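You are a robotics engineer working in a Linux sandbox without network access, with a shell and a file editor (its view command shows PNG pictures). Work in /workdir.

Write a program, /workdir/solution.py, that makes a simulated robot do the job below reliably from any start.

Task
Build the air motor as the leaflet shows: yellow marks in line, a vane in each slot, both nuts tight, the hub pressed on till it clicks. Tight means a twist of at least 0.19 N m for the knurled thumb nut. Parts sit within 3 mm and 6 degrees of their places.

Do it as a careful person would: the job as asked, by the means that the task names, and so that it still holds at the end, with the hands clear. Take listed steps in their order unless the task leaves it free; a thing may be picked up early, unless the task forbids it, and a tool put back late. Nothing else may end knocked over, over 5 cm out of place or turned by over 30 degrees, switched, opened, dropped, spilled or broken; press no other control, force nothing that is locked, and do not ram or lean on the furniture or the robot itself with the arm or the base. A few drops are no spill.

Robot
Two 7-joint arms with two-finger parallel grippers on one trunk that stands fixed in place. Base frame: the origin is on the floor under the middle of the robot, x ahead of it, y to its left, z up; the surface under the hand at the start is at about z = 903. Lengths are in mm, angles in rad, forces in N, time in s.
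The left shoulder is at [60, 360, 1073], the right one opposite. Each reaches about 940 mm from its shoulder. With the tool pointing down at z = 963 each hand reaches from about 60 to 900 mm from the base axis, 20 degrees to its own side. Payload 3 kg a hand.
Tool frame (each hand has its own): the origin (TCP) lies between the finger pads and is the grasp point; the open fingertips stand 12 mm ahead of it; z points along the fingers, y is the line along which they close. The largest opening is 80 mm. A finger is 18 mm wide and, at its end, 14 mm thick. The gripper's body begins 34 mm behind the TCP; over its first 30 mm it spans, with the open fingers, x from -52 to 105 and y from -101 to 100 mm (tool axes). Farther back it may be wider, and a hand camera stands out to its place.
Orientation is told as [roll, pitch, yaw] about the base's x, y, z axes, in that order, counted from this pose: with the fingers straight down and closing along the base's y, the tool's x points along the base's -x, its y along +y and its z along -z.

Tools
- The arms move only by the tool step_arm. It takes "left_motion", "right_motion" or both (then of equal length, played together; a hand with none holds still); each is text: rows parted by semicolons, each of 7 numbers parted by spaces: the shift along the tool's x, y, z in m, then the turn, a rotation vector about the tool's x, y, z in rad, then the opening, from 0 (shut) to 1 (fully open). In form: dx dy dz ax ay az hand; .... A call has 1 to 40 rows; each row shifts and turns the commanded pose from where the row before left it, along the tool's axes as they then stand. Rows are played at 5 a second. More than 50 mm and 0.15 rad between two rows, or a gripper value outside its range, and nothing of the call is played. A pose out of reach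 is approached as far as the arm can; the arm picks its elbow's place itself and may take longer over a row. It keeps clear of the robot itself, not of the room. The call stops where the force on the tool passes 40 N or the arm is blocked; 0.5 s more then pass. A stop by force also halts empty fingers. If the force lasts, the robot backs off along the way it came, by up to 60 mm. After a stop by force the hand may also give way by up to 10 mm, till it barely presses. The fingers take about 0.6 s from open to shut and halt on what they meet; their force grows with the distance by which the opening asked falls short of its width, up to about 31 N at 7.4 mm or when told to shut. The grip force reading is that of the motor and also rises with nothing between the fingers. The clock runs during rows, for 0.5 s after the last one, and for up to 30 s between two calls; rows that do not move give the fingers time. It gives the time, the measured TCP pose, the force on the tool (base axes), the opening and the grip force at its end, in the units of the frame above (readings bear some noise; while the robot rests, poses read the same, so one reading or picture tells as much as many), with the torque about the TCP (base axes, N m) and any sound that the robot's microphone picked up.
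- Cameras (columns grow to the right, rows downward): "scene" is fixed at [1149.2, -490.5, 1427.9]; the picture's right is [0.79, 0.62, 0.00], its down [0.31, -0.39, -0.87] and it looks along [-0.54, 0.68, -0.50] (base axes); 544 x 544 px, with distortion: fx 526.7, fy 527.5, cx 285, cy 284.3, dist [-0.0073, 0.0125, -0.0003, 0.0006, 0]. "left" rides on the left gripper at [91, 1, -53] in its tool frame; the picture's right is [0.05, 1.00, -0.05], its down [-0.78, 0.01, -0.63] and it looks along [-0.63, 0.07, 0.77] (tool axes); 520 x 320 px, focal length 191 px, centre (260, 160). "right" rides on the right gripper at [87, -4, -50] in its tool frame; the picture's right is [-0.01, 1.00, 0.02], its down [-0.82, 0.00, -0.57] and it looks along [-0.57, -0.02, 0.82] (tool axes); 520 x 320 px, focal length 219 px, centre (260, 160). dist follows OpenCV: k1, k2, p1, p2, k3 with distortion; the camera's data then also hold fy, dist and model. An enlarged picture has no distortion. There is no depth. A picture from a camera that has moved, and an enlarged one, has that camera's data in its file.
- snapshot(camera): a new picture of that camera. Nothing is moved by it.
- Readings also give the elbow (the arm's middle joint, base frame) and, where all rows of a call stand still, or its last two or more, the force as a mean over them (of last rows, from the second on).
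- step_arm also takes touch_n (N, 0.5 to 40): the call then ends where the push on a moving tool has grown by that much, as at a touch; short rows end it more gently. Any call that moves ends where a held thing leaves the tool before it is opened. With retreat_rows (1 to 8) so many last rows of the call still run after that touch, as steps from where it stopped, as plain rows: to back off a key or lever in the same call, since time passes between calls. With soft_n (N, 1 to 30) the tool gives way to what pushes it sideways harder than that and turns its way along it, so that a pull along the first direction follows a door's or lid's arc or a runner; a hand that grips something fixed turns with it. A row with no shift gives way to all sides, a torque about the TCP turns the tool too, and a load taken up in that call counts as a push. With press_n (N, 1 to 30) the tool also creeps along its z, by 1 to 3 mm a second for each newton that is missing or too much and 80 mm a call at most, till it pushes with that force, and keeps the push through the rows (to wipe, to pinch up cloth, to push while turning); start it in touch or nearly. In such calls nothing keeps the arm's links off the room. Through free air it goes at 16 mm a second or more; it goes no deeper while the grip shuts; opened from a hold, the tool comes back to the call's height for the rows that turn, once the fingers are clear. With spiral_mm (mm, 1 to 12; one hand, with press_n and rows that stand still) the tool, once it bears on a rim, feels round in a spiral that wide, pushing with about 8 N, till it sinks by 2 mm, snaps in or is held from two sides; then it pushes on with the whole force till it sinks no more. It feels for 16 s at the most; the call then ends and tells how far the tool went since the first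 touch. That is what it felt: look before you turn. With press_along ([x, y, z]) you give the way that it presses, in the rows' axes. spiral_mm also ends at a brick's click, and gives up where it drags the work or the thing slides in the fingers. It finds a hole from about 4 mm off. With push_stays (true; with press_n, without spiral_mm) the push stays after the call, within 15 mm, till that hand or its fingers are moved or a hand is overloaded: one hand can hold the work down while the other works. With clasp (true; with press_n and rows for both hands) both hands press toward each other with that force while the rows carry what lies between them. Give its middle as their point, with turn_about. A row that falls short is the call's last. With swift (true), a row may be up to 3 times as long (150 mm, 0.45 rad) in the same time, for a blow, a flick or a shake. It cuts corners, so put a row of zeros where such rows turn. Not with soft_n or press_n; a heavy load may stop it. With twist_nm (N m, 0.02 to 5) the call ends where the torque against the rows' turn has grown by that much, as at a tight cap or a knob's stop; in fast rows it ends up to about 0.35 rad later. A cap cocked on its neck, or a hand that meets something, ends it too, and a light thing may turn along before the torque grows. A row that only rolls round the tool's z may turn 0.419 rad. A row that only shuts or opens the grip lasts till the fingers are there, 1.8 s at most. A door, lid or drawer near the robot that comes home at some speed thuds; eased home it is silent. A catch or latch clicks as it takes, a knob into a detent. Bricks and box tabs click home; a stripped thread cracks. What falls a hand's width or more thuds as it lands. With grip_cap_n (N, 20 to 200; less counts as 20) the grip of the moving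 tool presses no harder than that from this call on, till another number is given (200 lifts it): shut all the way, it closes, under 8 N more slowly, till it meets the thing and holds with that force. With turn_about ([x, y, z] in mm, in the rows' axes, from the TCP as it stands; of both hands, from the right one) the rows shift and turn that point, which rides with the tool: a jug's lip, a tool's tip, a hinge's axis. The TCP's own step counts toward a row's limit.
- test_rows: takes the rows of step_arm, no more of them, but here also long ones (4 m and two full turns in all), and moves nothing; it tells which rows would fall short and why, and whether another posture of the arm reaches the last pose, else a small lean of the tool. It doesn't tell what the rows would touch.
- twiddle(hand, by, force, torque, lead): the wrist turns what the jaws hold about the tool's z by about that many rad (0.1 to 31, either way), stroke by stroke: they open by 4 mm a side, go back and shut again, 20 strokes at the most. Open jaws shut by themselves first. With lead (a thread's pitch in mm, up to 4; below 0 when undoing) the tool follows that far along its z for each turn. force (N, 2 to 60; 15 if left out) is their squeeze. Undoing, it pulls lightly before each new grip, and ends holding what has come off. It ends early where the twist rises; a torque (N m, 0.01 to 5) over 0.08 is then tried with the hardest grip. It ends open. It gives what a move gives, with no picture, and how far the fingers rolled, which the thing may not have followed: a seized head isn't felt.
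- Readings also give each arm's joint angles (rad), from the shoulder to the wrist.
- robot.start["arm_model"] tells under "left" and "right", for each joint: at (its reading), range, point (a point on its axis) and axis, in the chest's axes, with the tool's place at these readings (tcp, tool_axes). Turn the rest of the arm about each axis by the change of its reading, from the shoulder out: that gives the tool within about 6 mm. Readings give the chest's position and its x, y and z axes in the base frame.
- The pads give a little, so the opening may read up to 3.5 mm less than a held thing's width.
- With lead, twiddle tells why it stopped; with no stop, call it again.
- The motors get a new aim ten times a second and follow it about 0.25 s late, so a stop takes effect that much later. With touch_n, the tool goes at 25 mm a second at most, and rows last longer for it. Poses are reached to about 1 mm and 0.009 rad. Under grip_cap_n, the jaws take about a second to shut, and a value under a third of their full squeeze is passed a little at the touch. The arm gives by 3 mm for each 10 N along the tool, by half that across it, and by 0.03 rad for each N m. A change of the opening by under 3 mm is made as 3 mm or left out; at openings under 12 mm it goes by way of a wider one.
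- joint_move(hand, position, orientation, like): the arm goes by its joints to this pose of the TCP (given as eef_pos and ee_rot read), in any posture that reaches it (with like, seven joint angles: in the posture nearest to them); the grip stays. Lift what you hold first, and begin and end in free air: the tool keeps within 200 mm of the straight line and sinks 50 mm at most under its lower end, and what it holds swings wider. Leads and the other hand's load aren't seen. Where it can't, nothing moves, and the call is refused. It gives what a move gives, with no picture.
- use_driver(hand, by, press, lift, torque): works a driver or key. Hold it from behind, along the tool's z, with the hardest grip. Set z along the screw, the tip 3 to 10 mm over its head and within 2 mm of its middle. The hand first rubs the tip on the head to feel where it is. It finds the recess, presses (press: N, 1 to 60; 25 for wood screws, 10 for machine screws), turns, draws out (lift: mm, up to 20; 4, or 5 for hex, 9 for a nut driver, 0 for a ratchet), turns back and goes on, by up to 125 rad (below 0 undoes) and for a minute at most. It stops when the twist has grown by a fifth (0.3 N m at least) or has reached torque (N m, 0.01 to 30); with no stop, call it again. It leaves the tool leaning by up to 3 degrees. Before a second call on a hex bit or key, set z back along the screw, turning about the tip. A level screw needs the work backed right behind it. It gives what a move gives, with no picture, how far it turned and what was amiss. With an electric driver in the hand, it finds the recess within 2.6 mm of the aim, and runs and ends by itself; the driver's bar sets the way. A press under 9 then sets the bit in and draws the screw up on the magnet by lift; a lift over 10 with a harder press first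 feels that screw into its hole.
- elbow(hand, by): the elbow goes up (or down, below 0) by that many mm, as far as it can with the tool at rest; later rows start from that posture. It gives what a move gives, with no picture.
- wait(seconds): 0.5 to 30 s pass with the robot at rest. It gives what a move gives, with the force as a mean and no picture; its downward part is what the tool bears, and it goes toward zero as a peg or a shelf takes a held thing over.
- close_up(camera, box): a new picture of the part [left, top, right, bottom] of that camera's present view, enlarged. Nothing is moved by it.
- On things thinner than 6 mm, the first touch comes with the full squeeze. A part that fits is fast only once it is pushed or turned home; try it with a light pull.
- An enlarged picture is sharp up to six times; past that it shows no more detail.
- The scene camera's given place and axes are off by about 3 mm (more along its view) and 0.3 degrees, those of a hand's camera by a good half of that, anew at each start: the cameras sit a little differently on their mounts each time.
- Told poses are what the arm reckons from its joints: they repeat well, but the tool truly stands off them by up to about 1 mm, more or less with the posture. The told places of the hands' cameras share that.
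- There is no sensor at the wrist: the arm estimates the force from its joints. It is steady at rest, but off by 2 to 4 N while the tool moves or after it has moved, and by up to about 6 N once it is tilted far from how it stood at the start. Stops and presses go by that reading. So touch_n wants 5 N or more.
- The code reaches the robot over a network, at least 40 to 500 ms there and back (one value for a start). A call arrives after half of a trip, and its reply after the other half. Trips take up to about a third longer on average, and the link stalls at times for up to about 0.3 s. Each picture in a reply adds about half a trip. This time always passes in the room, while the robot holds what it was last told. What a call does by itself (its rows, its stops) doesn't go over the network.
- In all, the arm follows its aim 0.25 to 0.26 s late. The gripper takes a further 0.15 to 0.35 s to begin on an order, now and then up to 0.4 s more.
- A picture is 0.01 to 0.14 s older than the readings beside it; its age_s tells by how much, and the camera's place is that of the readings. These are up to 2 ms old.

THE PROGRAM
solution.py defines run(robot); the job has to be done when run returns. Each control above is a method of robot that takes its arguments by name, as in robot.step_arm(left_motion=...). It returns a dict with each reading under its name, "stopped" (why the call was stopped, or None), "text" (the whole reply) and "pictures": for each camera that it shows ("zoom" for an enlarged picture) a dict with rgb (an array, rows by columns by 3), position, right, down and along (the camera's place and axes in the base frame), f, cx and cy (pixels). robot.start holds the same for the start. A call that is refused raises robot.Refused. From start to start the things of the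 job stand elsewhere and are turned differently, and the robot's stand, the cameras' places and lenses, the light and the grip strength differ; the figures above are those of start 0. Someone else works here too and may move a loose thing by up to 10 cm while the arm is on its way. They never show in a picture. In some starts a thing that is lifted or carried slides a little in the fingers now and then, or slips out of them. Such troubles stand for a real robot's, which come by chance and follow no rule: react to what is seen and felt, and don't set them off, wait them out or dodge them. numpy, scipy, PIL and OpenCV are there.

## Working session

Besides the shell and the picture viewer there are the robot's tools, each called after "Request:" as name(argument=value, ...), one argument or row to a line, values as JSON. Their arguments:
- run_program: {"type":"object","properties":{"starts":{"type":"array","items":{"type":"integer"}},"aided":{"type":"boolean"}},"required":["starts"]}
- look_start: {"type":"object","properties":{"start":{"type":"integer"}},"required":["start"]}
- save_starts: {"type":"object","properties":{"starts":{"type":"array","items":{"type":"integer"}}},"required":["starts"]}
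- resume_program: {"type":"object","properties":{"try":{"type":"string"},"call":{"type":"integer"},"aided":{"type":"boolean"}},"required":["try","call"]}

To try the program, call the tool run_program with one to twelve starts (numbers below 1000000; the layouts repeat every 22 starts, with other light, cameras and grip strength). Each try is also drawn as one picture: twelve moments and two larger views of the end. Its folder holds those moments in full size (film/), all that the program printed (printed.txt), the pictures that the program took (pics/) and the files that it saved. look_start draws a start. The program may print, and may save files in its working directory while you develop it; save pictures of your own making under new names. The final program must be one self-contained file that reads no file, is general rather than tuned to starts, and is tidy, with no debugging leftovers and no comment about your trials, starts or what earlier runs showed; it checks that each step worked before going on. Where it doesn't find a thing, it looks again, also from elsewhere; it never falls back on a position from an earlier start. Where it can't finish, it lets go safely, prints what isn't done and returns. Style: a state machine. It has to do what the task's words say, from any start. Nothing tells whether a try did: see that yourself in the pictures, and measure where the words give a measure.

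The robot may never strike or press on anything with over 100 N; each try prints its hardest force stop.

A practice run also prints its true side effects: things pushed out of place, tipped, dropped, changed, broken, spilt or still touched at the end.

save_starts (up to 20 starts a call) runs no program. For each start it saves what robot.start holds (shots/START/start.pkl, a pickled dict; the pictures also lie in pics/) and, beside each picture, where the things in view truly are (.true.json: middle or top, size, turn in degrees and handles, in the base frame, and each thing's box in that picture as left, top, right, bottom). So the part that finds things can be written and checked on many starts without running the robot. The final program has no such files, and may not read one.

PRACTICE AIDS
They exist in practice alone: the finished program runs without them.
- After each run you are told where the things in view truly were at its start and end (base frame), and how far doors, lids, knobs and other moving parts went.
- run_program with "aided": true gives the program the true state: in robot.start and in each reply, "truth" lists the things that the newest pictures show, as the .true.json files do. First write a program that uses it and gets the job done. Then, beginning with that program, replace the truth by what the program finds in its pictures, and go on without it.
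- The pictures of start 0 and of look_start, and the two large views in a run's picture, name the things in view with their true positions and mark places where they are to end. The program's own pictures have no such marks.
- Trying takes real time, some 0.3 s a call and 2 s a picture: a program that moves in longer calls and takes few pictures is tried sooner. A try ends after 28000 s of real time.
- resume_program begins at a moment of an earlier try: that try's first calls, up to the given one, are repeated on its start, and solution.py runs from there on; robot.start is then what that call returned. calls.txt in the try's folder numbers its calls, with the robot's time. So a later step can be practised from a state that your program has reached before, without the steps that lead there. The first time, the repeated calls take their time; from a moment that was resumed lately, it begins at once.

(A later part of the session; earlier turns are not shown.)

```bash
cd /workdir && cat src/e_arm.py src/f_plan.py
```

```text
# ---------------------------------------------------------------- arms


class Chain:
    """Forward and inverse kinematics of one arm, for many postures at once."""

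    MARGINS = np.array([0.12, 0.12, 0.12, 0.12, 0.2, 0.15, 0.35])
    STRETCHED = 0.62

    def __init__(self, model, chest):
        self.rest = np.array(model["at"])
        self.low, self.high = np.array(model["range"]).T + [self.MARGINS, -self.MARGINS]
        self.low[3] = self.STRETCHED
        self.points = carry(chest, model["point"])
        self.axes = unit(np.array(model["axis"]) @ chest[:3, :3].T)
        self.tool = shift(*model["tcp"])
        self.tool[:3, :3] = np.array(model["tool_axes"]).T
        self.tool = chest @ self.tool
        self.shoulder = self.points[0]
        self.twists = np.zeros((7, 1, 4, 4))
        self.twists[:, 0, :3, :3] = np.cross(np.eye(3), self.axes[:, None])
        self.twists[:, 0, :3, 3] = np.cross(self.points, self.axes)

    def forward(self, joints):
        """Tool poses, and a point and the axis of each joint, for rows of joint angles."""
        angles = (joints - self.rest).T[..., None, None]
        steps = np.eye(4) + np.sin(angles) * self.twists + (1 - np.cos(angles)) * (self.twists @ self.twists)
        poses = np.stack(list(itertools.accumulate(steps, np.matmul)), 1)
        points, axes = ((poses[..., :3, :3] @ vectors[..., None])[..., 0] for vectors in (self.points, self.axes))
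        return poses[:, -1] @ self.tool, points + poses[..., :3, 3], axes

    def solve(self, goals, seeds, rounds=25):
        """Joint angles with the elbow up, and whether each goal is reached."""
        goals = np.asarray(goals)
        joints = np.array(np.broadcast_to(seeds, (len(goals), 7)))
        for _ in range(rounds):
            poses, points, axes = self.forward(joints)
            miss = goals[:, :3, :3] @ poses[:, :3, :3].transpose(0, 2, 1)
            sines = miss[:, [2, 0, 1], [1, 2, 0]] - miss[:, [1, 2, 0], [2, 0, 1]]
            twist = unit(sines) * np.arctan2(np.linalg.norm(sines, axis=1), miss.trace(0, 1, 2) - 1)[:, None]
            error = np.c_[(goals - poses)[:, :3, 3] / 300, twist, -0.03 * joints[:, 2]]
            slope = np.zeros((len(goals), 7, 7))
            slope[..., :3] = np.cross(axes, poses[:, None, :3, 3] - points) / 300
            slope[..., 3:6] = axes
            slope[:, 2, 6] = 0.03
            step = np.linalg.solve(slope @ slope.transpose(0, 2, 1) + 1e-3 * np.eye(7), slope @ error[..., None])[..., 0]
            step /= np.maximum(1, np.abs(step).max(1, keepdims=True) / 0.35)
            joints = np.clip(joints + step, self.low, self.high)
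        return joints, np.abs(error[:, :6]).max(1) < 0.003

    def postures(self, goals):
        """As solve, beginning from a plain posture that faces each goal."""
        goals = np.asarray(goals)
        out = goals[:, :3, 3] - self.shoulder
        bearing = np.arctan2(out[:, 1], out[:, 0])
        heading = np.arctan2(-goals[:, 0, 1] - goals[:, 1, 0], goals[:, 1, 1] - goals[:, 0, 0])
        sense = np.sign(self.axes[0, 2])
        seeds = np.tile([0.0, 0.3, 0.0, 1.7, 0.0, 1.1, 0.0], (len(goals), 1))
        seeds[:, 0] = sense * bearing
        middle = (self.low[6] + self.high[6]) / 2
        seeds[:, 6] = middle + wrapped(sense * (bearing - heading) - middle)
        return self.solve(goals, seeds)

    def strain(self, joints):
        """A cost that grows as the arm nears the end of its reach or of a joint's range."""
        room = np.minimum(joints - self.low, self.high - joints)
        return np.maximum(0.3 - room, 0).sum(1)


class Setback(Exception):
    """A step did not work."""


class Arm:
    """One arm with its gripper and its camera. The aim is the commanded pose, to which rows add."""

    def __init__(self, robot, name):
        self.robot, self.name = robot, name
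        self.note(robot.start)
        self.aim, self.adrift, self.opening = self.pose, False, WIDEST
        chest = shift(*robot.start["chest position"])
        chest[:3, :3] = np.array(robot.start["chest axes"]).T
        self.chain = Chain(robot.start["arm_model"][name], chest)
        self.side = np.sign(self.chain.shoulder[1])
        picture = robot.start["pictures"][name]
        self.mount, self.mount_error = inverse(self.pose) @ camera_pose(picture), np.eye(4)
        self.focal, self.frame = picture["f"], np.array(picture["rgb"].shape[1::-1], float)

    def note(self, reply):
        self.reply = reply
        roll, pitch, yaw = reply[f"{self.name}_ee_rot"]
        self.pose = shift(*reply[f"{self.name}_eef_pos"]) @ turn(z=yaw) @ turn(y=pitch) @ turn(x=roll) @ DOWN
        self.joints = np.array(reply[f"{self.name}_joint angles"])
        self.width = reply[f"{self.name}_gripper_width"]

    def heard(self, sound):
        return any(sound in line for line in self.reply["text"].lower().splitlines() if "sound" in line)

    def play(self, poses, **options):
        """Play one row for each pose; tell whether the rows ran to their end."""
        for first in range(0, len(poses), 40):
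            aims, rows = [self.aim], []
            for pose in poses[first:first + 40]:
                change = inverse(aims[-1]) @ pose
                way, twist = change[:3, 3].round(1), turn_between(np.eye(4), change).round(3)
                aims.append(aims[-1] @ shift(*way) @ turn(*twist))
                rows.append(" ".join(f"{value:.4f}" for value in (*way / 1000, *twist, self.opening / WIDEST)))
            self.note(self.robot.step_arm(**{f"{self.name}_motion": ";".join(rows)}, **options))
            self.aim, stop = aims[-1], self.reply["stopped"]
            if "press_n" in options or stop and "row's line" not in stop:
                self.aim, self.adrift = self.pose, True
            elif stop:
                nearest = min(aims, key=lambda aim: gap(aim, self.pose))
                self.aim = raised(nearest, self.pose[2, 3] - nearest[2, 3])
            if stop:
                return False
        return True

    def move(self, *goals, pace=30.0, swing=0.14, **options):
        """Go through the poses, by at most pace mm and swing rad a row."""
        poses = [self.aim]
        for goal in goals:
            start = poses[-1]
            way, twist = (goal - start)[:3, 3], turn_between(start, goal)
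            count = int(max(length(way) / pace, length(twist) / swing)) + 1
            poses += [shift(*way * share) @ turned(start, twist * share) for share in np.arange(1, count + 1) / count]
        return self.play(poses[1:], **options)

    def go(self, *goals, **options):
        """Move through free air and come to rest."""
        for _ in range(3):
            if not self.move(*goals, goals[-1], **options):
                raise Setback(f"the {self.name} arm was {self.reply['stopped']}")
            astray = gap(self.aim, self.pose) > 3.5
            share = 1 if astray or self.adrift else 0.2
            self.aim = turned(shift(*share * (self.pose - self.aim)[:3, 3]) @ self.aim, share * turn_between(self.aim, self.pose))
            self.adrift, goals = False, goals[-1:]
            if not astray:
                return
        raise Setback(f"the {self.name} arm fell short")

    def feel_down(self, goal, force=8.0, pace=2.5):
        """Go straight down until the goal or a touch that repeats; tell how far above the goal that is."""
        height = np.inf
        while not self.move(goal, pace=pace, touch_n=force) and self.pose[2, 3] < height - 0.7:
            height, pace = self.pose[2, 3], min(pace, 1.5)
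        return self.pose[2, 3] - goal[2, 3]

    def push_down(self, force, rows=6, **options):
        self.play([self.aim] * rows, press_n=force, press_along=[float(v) for v in -self.aim[2, :3]], **options)

    def set_opening(self, opening):
        self.opening = opening
        self.play([self.aim] * (2 + int(abs(opening - self.width) / 25)))

    def lift(self, height):
        self.go(raised(self.aim, height), pace=7)

    def twiddle(self, **options):
        self.note(self.robot.twiddle(hand=self.name, **options))
        self.aim, self.adrift, self.opening = self.pose, True, min(self.width, WIDEST)

    def view_of(self, picture):
        self.pose = camera_pose(picture) @ inverse(self.mount)
        return View(picture, self.pose @ self.mount_error @ self.mount, [(fingers(round(self.width)), self.pose)])

    def wide_view(self):
        return self.view_of(self.robot.snapshot(camera=self.name)["pictures"][self.name])

    def close_view(self, point, span):
        """An enlarged picture that takes in span mm round a point."""
        local = carry(inverse(self.pose @ self.mount), point)
        gain = self.focal / max(local[2], 1.0)
        half = self.frame / 2 * np.clip(span * gain / self.frame[1], 1 / 6, 1)
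        middle = np.clip(self.frame / 2 + local[:2] * gain, half, self.frame - half)
        box = [float(v) for v in (*(middle - half), *(middle + half))]
        return self.view_of(self.robot.close_up(camera=self.name, box=box)["pictures"]["zoom"])

    def calibrate(self):
        """Find where the camera truly sits, from how it sees the open fingertips."""
        view = self.close_view(carry(self.pose, [5, 0, 0]), 74)
        view.screens = []
        tool, tips = self.pose, fingertip_edges(WIDEST)
        moves = lattice((4.1, 4.1, 4.1), 0.8)
        guess = shift(*moves[scan(tips, tool, moves, [view], 0.6, step=1.0).argmax()]) @ tool
        found = fit(tips, guess, [view], (2, 2, 2, 0.002, 0.002, 0.002), widths=(0.8, 0.4, 0.2, 0.15))
        if found.support > 0.3:
            self.mount_error = inverse(found.pose) @ tool @ self.mount_error


# ---------------------------------------------------------------- planning

# Ways to take each part: the turn that brings the closing line onto y, the width between the pads,
# the points at which the pads may meet the part and their depths on the pad, the better ones first, and a cost.
HOLDS = {
    "bearing": [(turn(), 27.8, [(0, 0, 5.9)], (9.2, 10.0), 0),
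                (turn(), 27.8, [(2.5, 0, 6.5), (-2.5, 0, 6.5)], (10.0,), 0.4)],
    "rotor": [(turn(), 12.0, [(0, 0, 63), (0, 0, 69)], (3.0,), 0)],
    "cylinder": [(turn(z=half) @ side, width, points, (5.0, 8.0), cost)
                 for half in (0, np.pi)
                 for side, width, points, cost in ((turn(), 56.0, [(0, 0, 35.7)], 0), (turn(), 56.0, [(0, 0, 4)], 2),
                                                   (turn(x=np.pi / 2), 39.7, [(0, 23, 20), (0, -23, 20)], 2))],
    "vane": [(turn(), 3.9, [(3.5, 0, 35), (-3.5, 0, 35)], (7.0, 9.0), 0),
             (turn(z=np.pi / 2), 12.3, [(0, y, 32) for y in (0, 4, -4)], (7.0, 10.5), 2)],
    "plate": [(turn(), 56.0, [(x, 0, 7.5) for x in (0, 12, -12)], (6.0, 8.5), 0)],
    "nut": [(turn(), 23.2, [(0, 0, 10.5)], (4.0, 6.5, 8.5), 0)],
    "hub": [(turn(), 21.9, [(0, 0, 15)], (4.0, 6.5, 8.5), 0)],
}
ROUND = ("bearing", "rotor", "nut", "hub")
LEANS = np.radians(np.arange(-180, 180, 7.5))
# Turns by which the tool may be off a grip as it takes a part, with their costs. Light parts turn to suit
# the pads; the lying rotor swings down between them when it is lifted by its shaft.
ROLLS = [(turn(x=roll), 5 * abs(roll)) for roll in np.radians([0, 4, -4, 8, -8, 12, -12, 16, -16])]
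SWINGS = [(turn(y=way * swing), 3 * abs(swing - 1.2)) for way in (1, -1) for swing in np.radians([45, 55, 65, 75, 85, 95])]
STEEPEST_LEAN, STEEPEST_ROLL = np.radians(76), np.radians(25)
HOVER = 35.0


@dataclass
class Grip:
    """The tool's pose in the part's frame."""
    pose: np.ndarray
    width: float
    depth: float
    cost: float

    @property
    def opening(self):
        return min(round(1.1 * self.width) + 11, WIDEST)

    @property
    def release(self):
        return max(round(self.width) + 7, 13)


@dataclass
class Goals:
    """Poses in which a part may be let go, their costs, and the height from which it is lowered to them."""
    poses: np.ndarray
    costs: np.ndarray
    rise: float
    steepest: float = STEEPEST_LEAN


@dataclass
class Reach:
    """One way for an arm to take up a pose."""
    cost: float
    index: int = 0
    pose: np.ndarray = None
    joints: np.ndarray = None


@dataclass
class Plan:
    cost: float
    arm: Arm
    grip: Grip
    pick: Reach
    held: np.ndarray
    goals: Goals


@lru_cache(maxsize=None)
def grips_of(kind, shape, size):
    grips = []
    for side, width, points, depths, cost in HOLDS[kind]:
        for (i, point), (k, depth), lean in itertools.product(enumerate(points), enumerate(depths), LEANS):
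            pose = shift(*np.array(point) * size) @ side @ turn(y=lean) @ DOWN @ shift(z=-depth)
            skin = carry(inverse(pose), shape.skin)
            behind = skin[skin[:, 2] < -30]
            if not len(behind) or all(block.distance(behind).min() > 3 for block in PALM.blocks):
                grips.append(Grip(pose, width * size, depth, cost + 0.15 * ((i + 1) // 2) + 0.2 * k))
    return grips


def likenesses(kind, pose):
    """The poses that a hand cannot tell from this one."""
    if kind in ROUND and np.sin(tilt_of(pose)) > 0.1:
        pose = pose @ turn(z=yaw_of(pose[2, :3]))
    return pose @ spins(36 if kind in ROUND else 1 if kind == "cylinder" else 2)


def slant_cost(poses, steepest=STEEPEST_LEAN):
    lean = np.pi - tilt_of(poses)
    fair = (lean < steepest) & (np.abs(poses[..., 2, 1]) < np.sin(STEEPEST_ROLL))
    return np.where(fair, 0.5 * lean + 2 * lean ** 2, np.inf)


class Site:
    """Rates poses of the tool near one place by their clearance and by how easily an arm reaches them."""

    # What it costs when a part of the hand has less than this room to the side and below; whether clutter counts.
    CLEARANCES = [("wrist", 16, 8, np.inf, True), ("palm", 4, 2, np.inf, True), ("fingers", 0.9, 0, np.inf, False),
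                  ("fingers", 2, 0, 0.6, False), ("fingers", 4.5, 0, 0.3, False), ("fingers", 2.5, -SMUDGE, 1.5, True),
                  ("palm", 8, 5, 0.4, True), ("palm", 16, 10, 0.15, True), ("wrist", 35, 20, 0.3, True)]
    SPANS = {"fingers": 130, "palm": 260, "wrist": 400}

    def __init__(self, bench, centre, without=None):
        self.tests = [(part, Relief(bench, centre, self.SPANS[part], side, without, cluttered), below, cost)
                      for part, side, below, cost, cluttered in self.CLEARANCES]
        self.for_forearm = Relief(bench, centre, 600, 70.0, without)

    def crowding(self, poses, opening, steepest=STEEPEST_LEAN):
        costs = slant_cost(poses, steepest)
        shapes = {"fingers": fingers(opening), "palm": PALM, "wrist": WRIST}
        for part, relief, below, cost in self.tests:
            free = np.isfinite(costs)
            costs[free] += np.where(relief.headroom(poses[free], shapes[part].skin) < below, cost, 0)
        return costs

    def best_reach(self, arm, poses, costs, rise):
        """The cheapest of the poses that the arm reaches, there and also rise mm higher."""
        wrists = poses[:, :3, 3] - 210 * poses[:, :3, 2]
        costs = np.where(np.linalg.norm(wrists - arm.chain.shoulder, axis=1) < 815, costs, np.inf)
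        chosen = np.argsort(costs)[:min(np.isfinite(costs).sum(), 150)]
        if not len(chosen):
            return Reach(np.inf)
        joints, reached = arm.chain.postures(np.vstack([raised(poses[chosen], rise), poses[chosen]]))
        points, forearms = arm.chain.forward(joints)[1], np.tile(np.eye(4), (len(joints), 1, 1))
        forearms[:, :3, 2], forearms[:, :3, 3] = points[:, 3] - points[:, 5], points[:, 5]
        reached &= self.for_forearm.headroom(forearms, np.linspace(0, 0.6, 5)[:, None] * UP) > 70
        effort = arm.chain.strain(joints) + 0.02 * np.abs(joints - arm.joints).sum(1)
        costs = costs[chosen] + np.where(reached, effort, np.inf).reshape(2, -1).max(0)
        best = costs.argmin()
        return Reach(costs[best], chosen[best], poses[chosen[best]], joints[best])


def plan_move(bench, arms, thing, goals):
    """The best arm and grip to take a thing to one of the goals, or None."""
    grips = grips_of(thing.kind, thing.shape, bench.size)
    holds = np.array([grip.pose for grip in grips])[:, None]
    slacks, slack_costs = map(np.array, zip(*ROLLS + SWINGS * int(thing.kind == "rotor" and tilt_of(thing.pose) > 1)))
    depths = np.array([shift(z=grip.depth) for grip in grips])[:, None]
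    grasps, places = likenesses(thing.kind, thing.pose) @ holds, goals.poses @ holds
    picks = (grasps[:, :, None] @ (depths @ slacks @ np.linalg.inv(depths))[:, None]).reshape(len(grips), -1, 4, 4)
    slack_costs = np.resize(slack_costs, picks.shape[1])
    bounds = ([grip.cost for grip in grips] + (slant_cost(picks) + slack_costs).min(1)
              + (slant_cost(places, goals.steepest) + goals.costs).min(1))
    here, there = Site(bench, thing.middle, thing), Site(bench, goals.poses[0, :3, 3], thing)
    best, limit = None, np.inf
    for index in np.argsort(bounds):
        if bounds[index] >= limit:
            break
        grip, pick_costs = grips[index], None
        place_costs = there.crowding(places[index], grip.release, goals.steepest) + goals.costs
        for arm in arms:
            place = there.best_reach(arm, places[index], place_costs, goals.rise)
            if np.isinf(place.cost):
                continue
            if pick_costs is None:
                pick_costs = here.crowding(picks[index], grip.opening) + slack_costs
            pick = here.best_reach(arm, picks[index], pick_costs, HOVER)
            cost = grip.cost + pick.cost + place.cost
            if cost < (best.cost if best else np.inf):
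                held = inverse(grasps[index, pick.index // len(slacks)]) @ thing.pose
                best, limit = Plan(cost, arm, grip, pick, held, goals), min(cost, bounds[index] + 1)
    return best


def free_spots(bench, arms, thing):
    """Places on the board with room round them and in easy reach, the best first."""
    spots = carry(bench.at(*BOARD_CENTRE), lattice((*BOARD_HALF * bench.size, 0), 6))
    taken = np.vstack([bench.clutter, *(other.skin for other in bench.built + bench.loose if other is not thing)])
    room = np.minimum(cKDTree(taken[:, :2]).query(spots[:, :2])[0], -bench.beyond_board(spots))
    stretch = np.min([np.linalg.norm((spots - arm.chain.shoulder)[:, :2], axis=1) for arm in arms], axis=0)
    merits = np.minimum(room, thing.shape.reach + 20) * np.clip((850 - stretch) / 250, 0, 1)
    return spots[peaks(spots, merits, 60, 3)]


def plan_relay(bench, arms, thing, attitude):
    """The best way to set a thing down on a free spot in a given attitude, or None."""
    tips = np.radians([0, 10, -10, 20, -20] if thing.kind in ("nut", "hub") else [0])
    turns = [(spin @ attitude @ half @ turn(y=tip), 2.5 * abs(tip))
             for spin in spins(24) for half in spins(1 + (thing.kind in ROUND and attitude[2, 2] < 0.9)) for tip in tips]
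    plans = []
    for spot in free_spots(bench, arms, thing):
        poses = np.array([resting(thing.shape, pose, spot) for pose, _ in turns])
        costs = np.array([cost + 2 * (1 + pose[0, 2]) * (pose[2, 2] < 0.8) for pose, cost in turns])
        costs[Relief(bench, spot, 130, 4.0, thing).headroom(poses, thing.shape.skin) < -1] = np.inf
        plans.append(plan_move(bench, arms, thing, Goals(poses, costs, 20)))
    return min(filter(None, plans), key=lambda plan: plan.cost, default=None)


def travel(bench, arm, goal, joints, load=None):
    """Take the tool to a pose, along the sweep of the joints but high enough to clear everything."""
    count = int(max(np.abs(joints - arm.joints).max() / 0.12, length((goal - arm.pose)[:3, 3]) / 28)) + 2
    shares = np.linspace(0, 1, count)
    postures = arm.joints + shares[:, None] * (joints - arm.joints)
    path = arm.chain.forward(postures)[0]
    slips = np.array([np.r_[(true - told)[:3, 3], turn_between(told, true)]
                      for told, true in ((path[0], arm.aim), (path[-1], goal))])
    slips = np.c_[1 - shares, shares] @ slips
    path = np.array([shift(*slip[:3]) @ turned(pose, slip[3:]) for pose, slip in zip(path, slips)])
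    bulk = np.vstack([fingers(round(arm.width)).skin[::3], PALM.skin, WRIST.skin])
    if load:
        bulk = np.vstack([bulk, carry(inverse(arm.pose), load.skin)])
    relief = Relief(bench, path[count // 2, :3, 3], 900, 20.0, load)
    heights = path[:, 2, 3] + np.maximum(14 - relief.headroom(path, bulk), 0)
    heights = np.max([heights, np.r_[heights[1:], 0], np.r_[0, heights[:-1]]], axis=0)
    path[:, 2, 3] = np.minimum(np.maximum.accumulate(heights), np.maximum.accumulate(heights[::-1])[::-1])
    for _ in range(12):
        postures, reached = arm.chain.solve(path, postures, rounds=12)
        if reached.all():
            break
        path[~reached, :2, 3] += 6 * unit(arm.chain.shoulder[:2] - path[~reached, :2, 3])
    arm.go(*path, goal)


def plan_look(bench, arms, point, offset):
    """An arm and a reach that bring a point to a given place in the tool's frame."""
    turns = np.vstack([spins(24) @ DOWN @ turn(y=pitch) for pitch in np.radians([0, 15, -15, 30, -30, 45, -45])])
    poses = shift(*point) @ turns @ shift(*-np.array(offset))
    site = Site(bench, point)
    costs = site.crowding(raised(poses, -15), WIDEST)
    arm, reach = min(((arm, site.best_reach(arm, poses, costs, 0)) for arm in arms), key=lambda way: way[1].cost)
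    if np.isinf(reach.cost):
        raise Setback("no camera can be brought near enough")
    return arm, reach
```

```bash
cd /workdir && cat src/g_find.py
```

```text
# ---------------------------------------------------------------- finding things

# Colours against the grey board: ranges of log(red / green), log(green / blue) and log(brightness).
PAINTS = {
    "cylinder": ((0.55, 3.0), (-0.6, 0.45), (-1.0, 2.0)),
    "plate": ((-0.15, 0.22), (-0.17, 0.2), (0.1, 2.0)),
    "rotor": ((-0.2, 0.25), (-0.2, 0.35), (0.06, 2.0)),
    "hub": ((0.35, 1.4), (0.25, 2.0), (0.1, 2.0)),
    "bearing": ((-0.2, 0.25), (-0.2, 0.3), (0.12, 2.0)),
    "vane": ((0.3, 1.0), (0.05, 1.0), (-0.7, 0.8)),
    "nut": ((0.0, 0.45), (0.13, 1.3), (-0.6, 2.0)),
    "mark": ((0.0, 0.5), (0.55, 4.0), (-0.5, 2.0)),
}
# How each part can lie, the likely ways and the others: turns about its x and y in degrees,
# and how far a peg or a rest may hold it above the floor.
RESTS = {
    "cylinder": ([(0, 0, 0)], [(0, 180, 0), (90, 0, 0), (-90, 0, 0), (0, 90, 0), (0, -90, 0)]),
    "plate": ([(0, 0, 5)], [(0, 0, 0), (0, 180, 2), (0, 90, 0)]),
    "rotor": ([(0, 0, 0), (0, 90, 0)], [(0, 28, 0)]),
    "hub": ([(0, 90, 0), (0, 0, 0)], [(0, 180, 0)]),
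    "bearing": ([(0, 0, 7), (0, 0, 0)], []),
    "vane": ([(0, 0, 0), (90, 0, 0)], [(0, 90, 0)]),
    "nut": ([(0, 0, 0), (0, 48, 0), (0, 90, 0), (0, 180, 0)], []),
}
# The share of each part that shows its colour.
PAINTED = {"cylinder": 0.65, "plate": 0.8, "rotor": 0.55, "hub": 0.95, "bearing": 0.15, "vane": 0.95, "nut": 0.95}


def board_colour(view, bench):
    """The colour that the grey board has in a wide view."""
    pixels = view.project(carry(bench.at(*BOARD_CENTRE), lattice((*BOARD_HALF * bench.size, 0), 8)))
    pixels = pixels[view.inside(pixels)]
    return np.median(sample(view.rgb, pixels[None])[0], axis=0) if len(pixels) > 60 else 0.8 * np.median(view.rgb)


def paint_map(view, kind):
    """Where a view has the colour of a kind of part."""
    logs = np.log((view.rgb + 3) / (view.grey + 3))
    tints = logs[..., 0] - logs[..., 1], logs[..., 1] - logs[..., 2], logs.max(2)
    return np.all([(low < tint) & (tint < high) for tint, (low, high) in zip(tints, PAINTS[kind])], axis=0).astype(np.float32)


def mean_over_views(views, images, points):
    """The mean, over the views that show each point, of an image that goes with each view."""
    total, count = np.zeros(len(points)), np.zeros(len(points))
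    for view, image in zip(views, images):
        pixels = view.project(points)
        shown = view.inside(pixels)
        total[shown] += image[tuple(np.rint(pixels[shown]).astype(int).T[::-1])]
        count += shown
    return total / np.maximum(count, 1)


def views_of(views, point, count):
    """The views that show a point best: large, and not at their border."""
    def merit(view):
        pixel, scale = view.project(point), view.pixels_per_mm(point)
        return scale * min(np.minimum(pixel, view.size - pixel).min() / scale, 30)

    return sorted((view for view in views if merit(view) > 0), key=merit)[::-1][:count]


def resting(shape, attitude, point):
    """The pose with the shape's middle over a point and its lowest part at that point's height."""
    pose = placed(attitude, point - attitude[:3, :3] @ shape.middle)
    return raised(pose, point[2] - carry(pose, shape.skin)[:, 2].min())


def peaks(points, scores, apart, count):
    """The indices of the best points that lie some way apart."""
    chosen, scores = [], scores.copy()
    while len(chosen) < count and len(scores) and scores.max() > 0:
        chosen.append(scores.argmax())
        scores[np.linalg.norm(points - points[chosen[-1]], axis=1) < apart] = 0
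    return chosen


def twisted(shape, pose, twists):
    return [turned(pose, twist, carry(pose, shape.middle)) for twist in twists]


def hunt(shape, poses, views, moves, slack, others=()):
    """Among the shifts of the given poses, the one whose edges meet the pictures' best."""
    scores = np.array([scan(shape, pose, moves, views, slack, others) for pose in poses])
    which, move = np.unravel_index(scores.argmax(), scores.shape)
    return shift(*moves[move]) @ poses[which]


def attitudes_of(kind):
    """The ways in which a part can lie, the upright one first."""
    angles = sorted({rest[:2] for rests in RESTS[kind] for rest in rests}, key=lambda pair: (np.hypot(*pair), pair))
    return [turn(*np.radians(pair)) for pair in angles]


def settled(bench, thing):
    """The pose into which a thing that was let go will have tipped."""
    up = max((attitude[2, :3] for attitude in attitudes_of(thing.kind)), key=lambda axis: axis @ thing.pose[2, :3])
    pose = turned(thing.pose, np.cross(thing.pose[:3, :3] @ up, UP) * (up[2] > 0.9))
    return resting(thing.shape, pose, np.r_[carry(pose, thing.shape.middle)[:2], bench.floor(thing.middle)])


def smudges(bench, views):
    """Points of the board on which the views show something."""
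    points = carry(bench.at(*BOARD_CENTRE), lattice((*BOARD_HALF * bench.size - 6, 0), 3))
    busy = [cv2.dilate((view.tensor[..., 0] + view.tensor[..., 2] > 12).astype(np.float32), np.ones((7, 7))) for view in views]
    return points[mean_over_views(views, busy, points) > 0.7] + SMUDGE * UP


def find_base(views):
    """The best fit of the motor's base: a light deck with a yellow mark on a dark foot."""
    shape = kit_shapes(1.0)["base"]
    middle = np.mean([view.eye for view in views], axis=0) * [1, 1, 0] + [250, 0, TABLE_HEIGHT + BOARD_THICKNESS]
    spots = middle + lattice((300, 600, 0), 4)
    lights = [np.log(view.rgb.mean(2) + 3) for view in views]
    yellows = [cv2.dilate(np.log((view.rgb[..., :2].min(2) + 20) / (view.rgb[..., 2] + 20)), np.ones((7, 7))) for view in views]
    deck = [(x, y, DECK) for x in (-28, 28) for y in (-14, 14)]
    foot = [(x, y, 16) for x in (-70, 70) for y in (-30, 30)] + [(x, -40, 16) for x in (-30, 30)]
    guesses = []
    for attitude in spins(60):
        near = spots[mean_over_views(views, yellows, spots + carry(attitude, (0, -38, 16))) > 0.25]
        light, dark = ([mean_over_views(views, lights, near + p) for p in carry(attitude, probes)] for probes in (deck, foot))
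        contrast = np.min(light, axis=0) - np.max(dark, axis=0)
        guesses += [(contrast[k], placed(attitude, near[k])) for k in peaks(near, contrast, 40, 2)]
    fits = []
    for _, guess in sorted(guesses, key=lambda entry: -entry[0])[:8]:
        guess = hunt(shape, twisted(shape, guess, lattice((0, 0, 0.16), 0.05)), views, lattice((12, 12, 16), 4), 3.0)
        fits.append(fit(shape, guess, views, (8, 8, 8, 0, 0, 0.1), widths=(4, 2.5, 1.5, 1), size_spread=0.05))
    return max(fits, key=lambda found: found.support, default=None)


def inner_points(shape, count):
    """Points spread through the inside of a shape."""
    skin = shape.skin[np.linspace(0, len(shape.skin) - 1, count).astype(int)]
    return shape.middle + 0.7 * (skin - shape.middle)


def guess_poses(bench, kind, rests, views, paints, area, count):
    """Rough poses of a kind of part within an area, for each way in which it may lie."""
    shape = bench.shapes[kind]
    slack = 1.2 + shape.reach / 40
    spots = carry(area[0], lattice((*area[1], 0), 1.3 * slack))
    edge = bench.beyond_board(spots)
    spots = np.vstack([spots[near] * [1, 1, 0] + level * UP
                       for near, level in ((edge < 10, bench.board_top), (edge > -5, bench.table_top))])
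    windows = [(int(1.6 * shape.reach * view.pixels_per_mm(spots.mean(0))) + 1,) * 2 for view in views]
    tinted = [cv2.blur(paint, window) for paint, window in zip(paints, windows)]
    marked = [cv2.blur(cv2.dilate(paint, None) * (view.tensor[..., 0] + view.tensor[..., 2] > 3), window) * window[0]
              for view, paint, window in zip(views, paints, windows)]
    guesses = []
    for about_x, about_y, prop in rests:
        attitude = turn(*np.radians([about_x, about_y]))
        middles = spots + carry(resting(shape, attitude, prop * bench.size * UP), shape.middle)
        middles = middles[mean_over_views(views, tinted, middles) > (0.3 if shape.reach > 50 else 0.06)]
        middles = middles[mean_over_views(views, marked, middles) > 2.0]
        for other in bench.built + bench.loose:
            local = carry(inverse(other.pose), middles)
            middles = middles[other.shape.blocks[0].distance(local) > min(shape.blocks[0].half)]
        upright = about_x == 0 and about_y % 180 == 0
        turns = spins(1 if upright and kind in ("bearing", "nut") else 48 if shape.reach > 35 else 24)
        turns = turns[:len(turns) // 2] if kind == "vane" or upright and kind in ("plate", "rotor") else turns
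        poses = turns @ attitude @ shift(*-shape.middle)
        scores = np.zeros((len(middles), len(poses)))
        patches = np.floor(middles[:, :2] / 110) @ [1, 1000]
        for patch in np.unique(patches):
            inside = np.flatnonzero(patches == patch)
            centre = middles[inside].mean(0)
            best = views_of(views, centre, 2)
            masks = [paints[views.index(view)] for view in best]
            for k, pose in enumerate(poses):
                probes = middles[inside, None] + carry(pose, inner_points(shape, 14))
                fill = mean_over_views(best, masks, probes.reshape(-1, 3)).reshape(-1, 14).mean(1) / PAINTED[kind]
                filled = inside[fill > 0.6]
                if len(filled):
                    edges = scan(shape, shift(*centre) @ pose, middles[filled] - centre, best, slack,
                                 step=2.0 if shape.reach < 35 else 5.0)
                    scores[filled, k] = edges * np.minimum(fill[fill > 0.6], 1)
        guesses += [(scores[k].max(), shift(*middles[k]) @ poses[scores[k].argmax()])
                    for k in peaks(middles, scores.max(1), 8, 2 * count + 2)]
    return [pose for _, pose in sorted(guesses, key=lambda entry: -entry[0])[:3 * count + 5]]


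def merit_of(bench, kind, found, views):
    """From 0 to 1, how well edges, colours and the floor bear out a fit."""
    shape = bench.shapes[kind]

    def share(paint, points):
        return mean_over_views(views, [paint_map(view, paint) for view in views], carry(found.pose, points)).mean()

    merit = found.support * min(share(kind, inner_points(shape, 100)) / PAINTED[kind], 1)
    if kind == "cylinder":
        merit *= 0.6 + 0.4 * share("mark", (lattice((2, 1, 0), 1) + (0, -25.8, 39.7)) * bench.size)
    skin = carry(found.pose, shape.skin)
    sunk = np.percentile(bench.floor(skin) - skin[:, 2], 98)
    return merit * np.clip(1.2 - 0.1 * sunk, 0.3, 1)


def righted(kind, shape, pose):
    """For a part that is alike at both ends, the same pose with its z upward."""
    if kind in ("vane", "bearing") and pose[2, 2] < 0:
        return pose @ shift(z=shape.height) @ turn(x=np.pi)
    return pose


def find_parts(bench, kind, rests, views, area, count):
    """Up to count things of a kind within an area, each with its merit, the best first."""
    shape, others = bench.shapes[kind], bench.others()
    guesses = guess_poses(bench, kind, rests, views, [paint_map(view, kind) for view in views], area, count)
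    if kind == "cylinder":
        guesses = [guess @ spin for guess in guesses[:3] for spin in spins(2)]
    rated = []
    for guess in guesses:
        best = views_of(views, carry(guess, shape.middle), 4)
        found = fit(shape, guess, best, (3, 3, 3, 0.1, 0.1, 0.2), others, widths=(2.0, 1.2, 0.6, 0.3))
        rated.append((merit_of(bench, kind, found, best), Thing(kind, shape, righted(kind, shape, found.pose))))
    merits, middles = np.array([merit for merit, _ in rated]), np.array([thing.middle for _, thing in rated])
    return [rated[k] for k in peaks(middles, merits, 0.7 * shape.reach, count)]


def refine(bench, thing, views):
    """The best fit near a thing's supposed pose, in close views."""
    shape, others = thing.shape, bench.others(thing)
    pose = hunt(shape, [thing.pose], views, lattice((7.3, 7.3, 3.7), 1.2), 1.0, others)
    spread = (2, 2, 2, 0.06, 0.06, 0.1)
    found = fit(shape, pose, views, spread, others, widths=(1.5, 0.8, 0.4, 0.2))
    if thing.kind in ("rotor", "hub"):
        twists = np.radians(np.arange(0, 120, 7.5))[:, None] * found.pose[:3, 2]
        pose = hunt(shape, twisted(shape, found.pose, twists), views, lattice((2, 2, 2), 1), 1.0, others)
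        found = fit(shape, pose, views, spread, others, widths=(1.5, 0.8, 0.4, 0.2))
    return found
```

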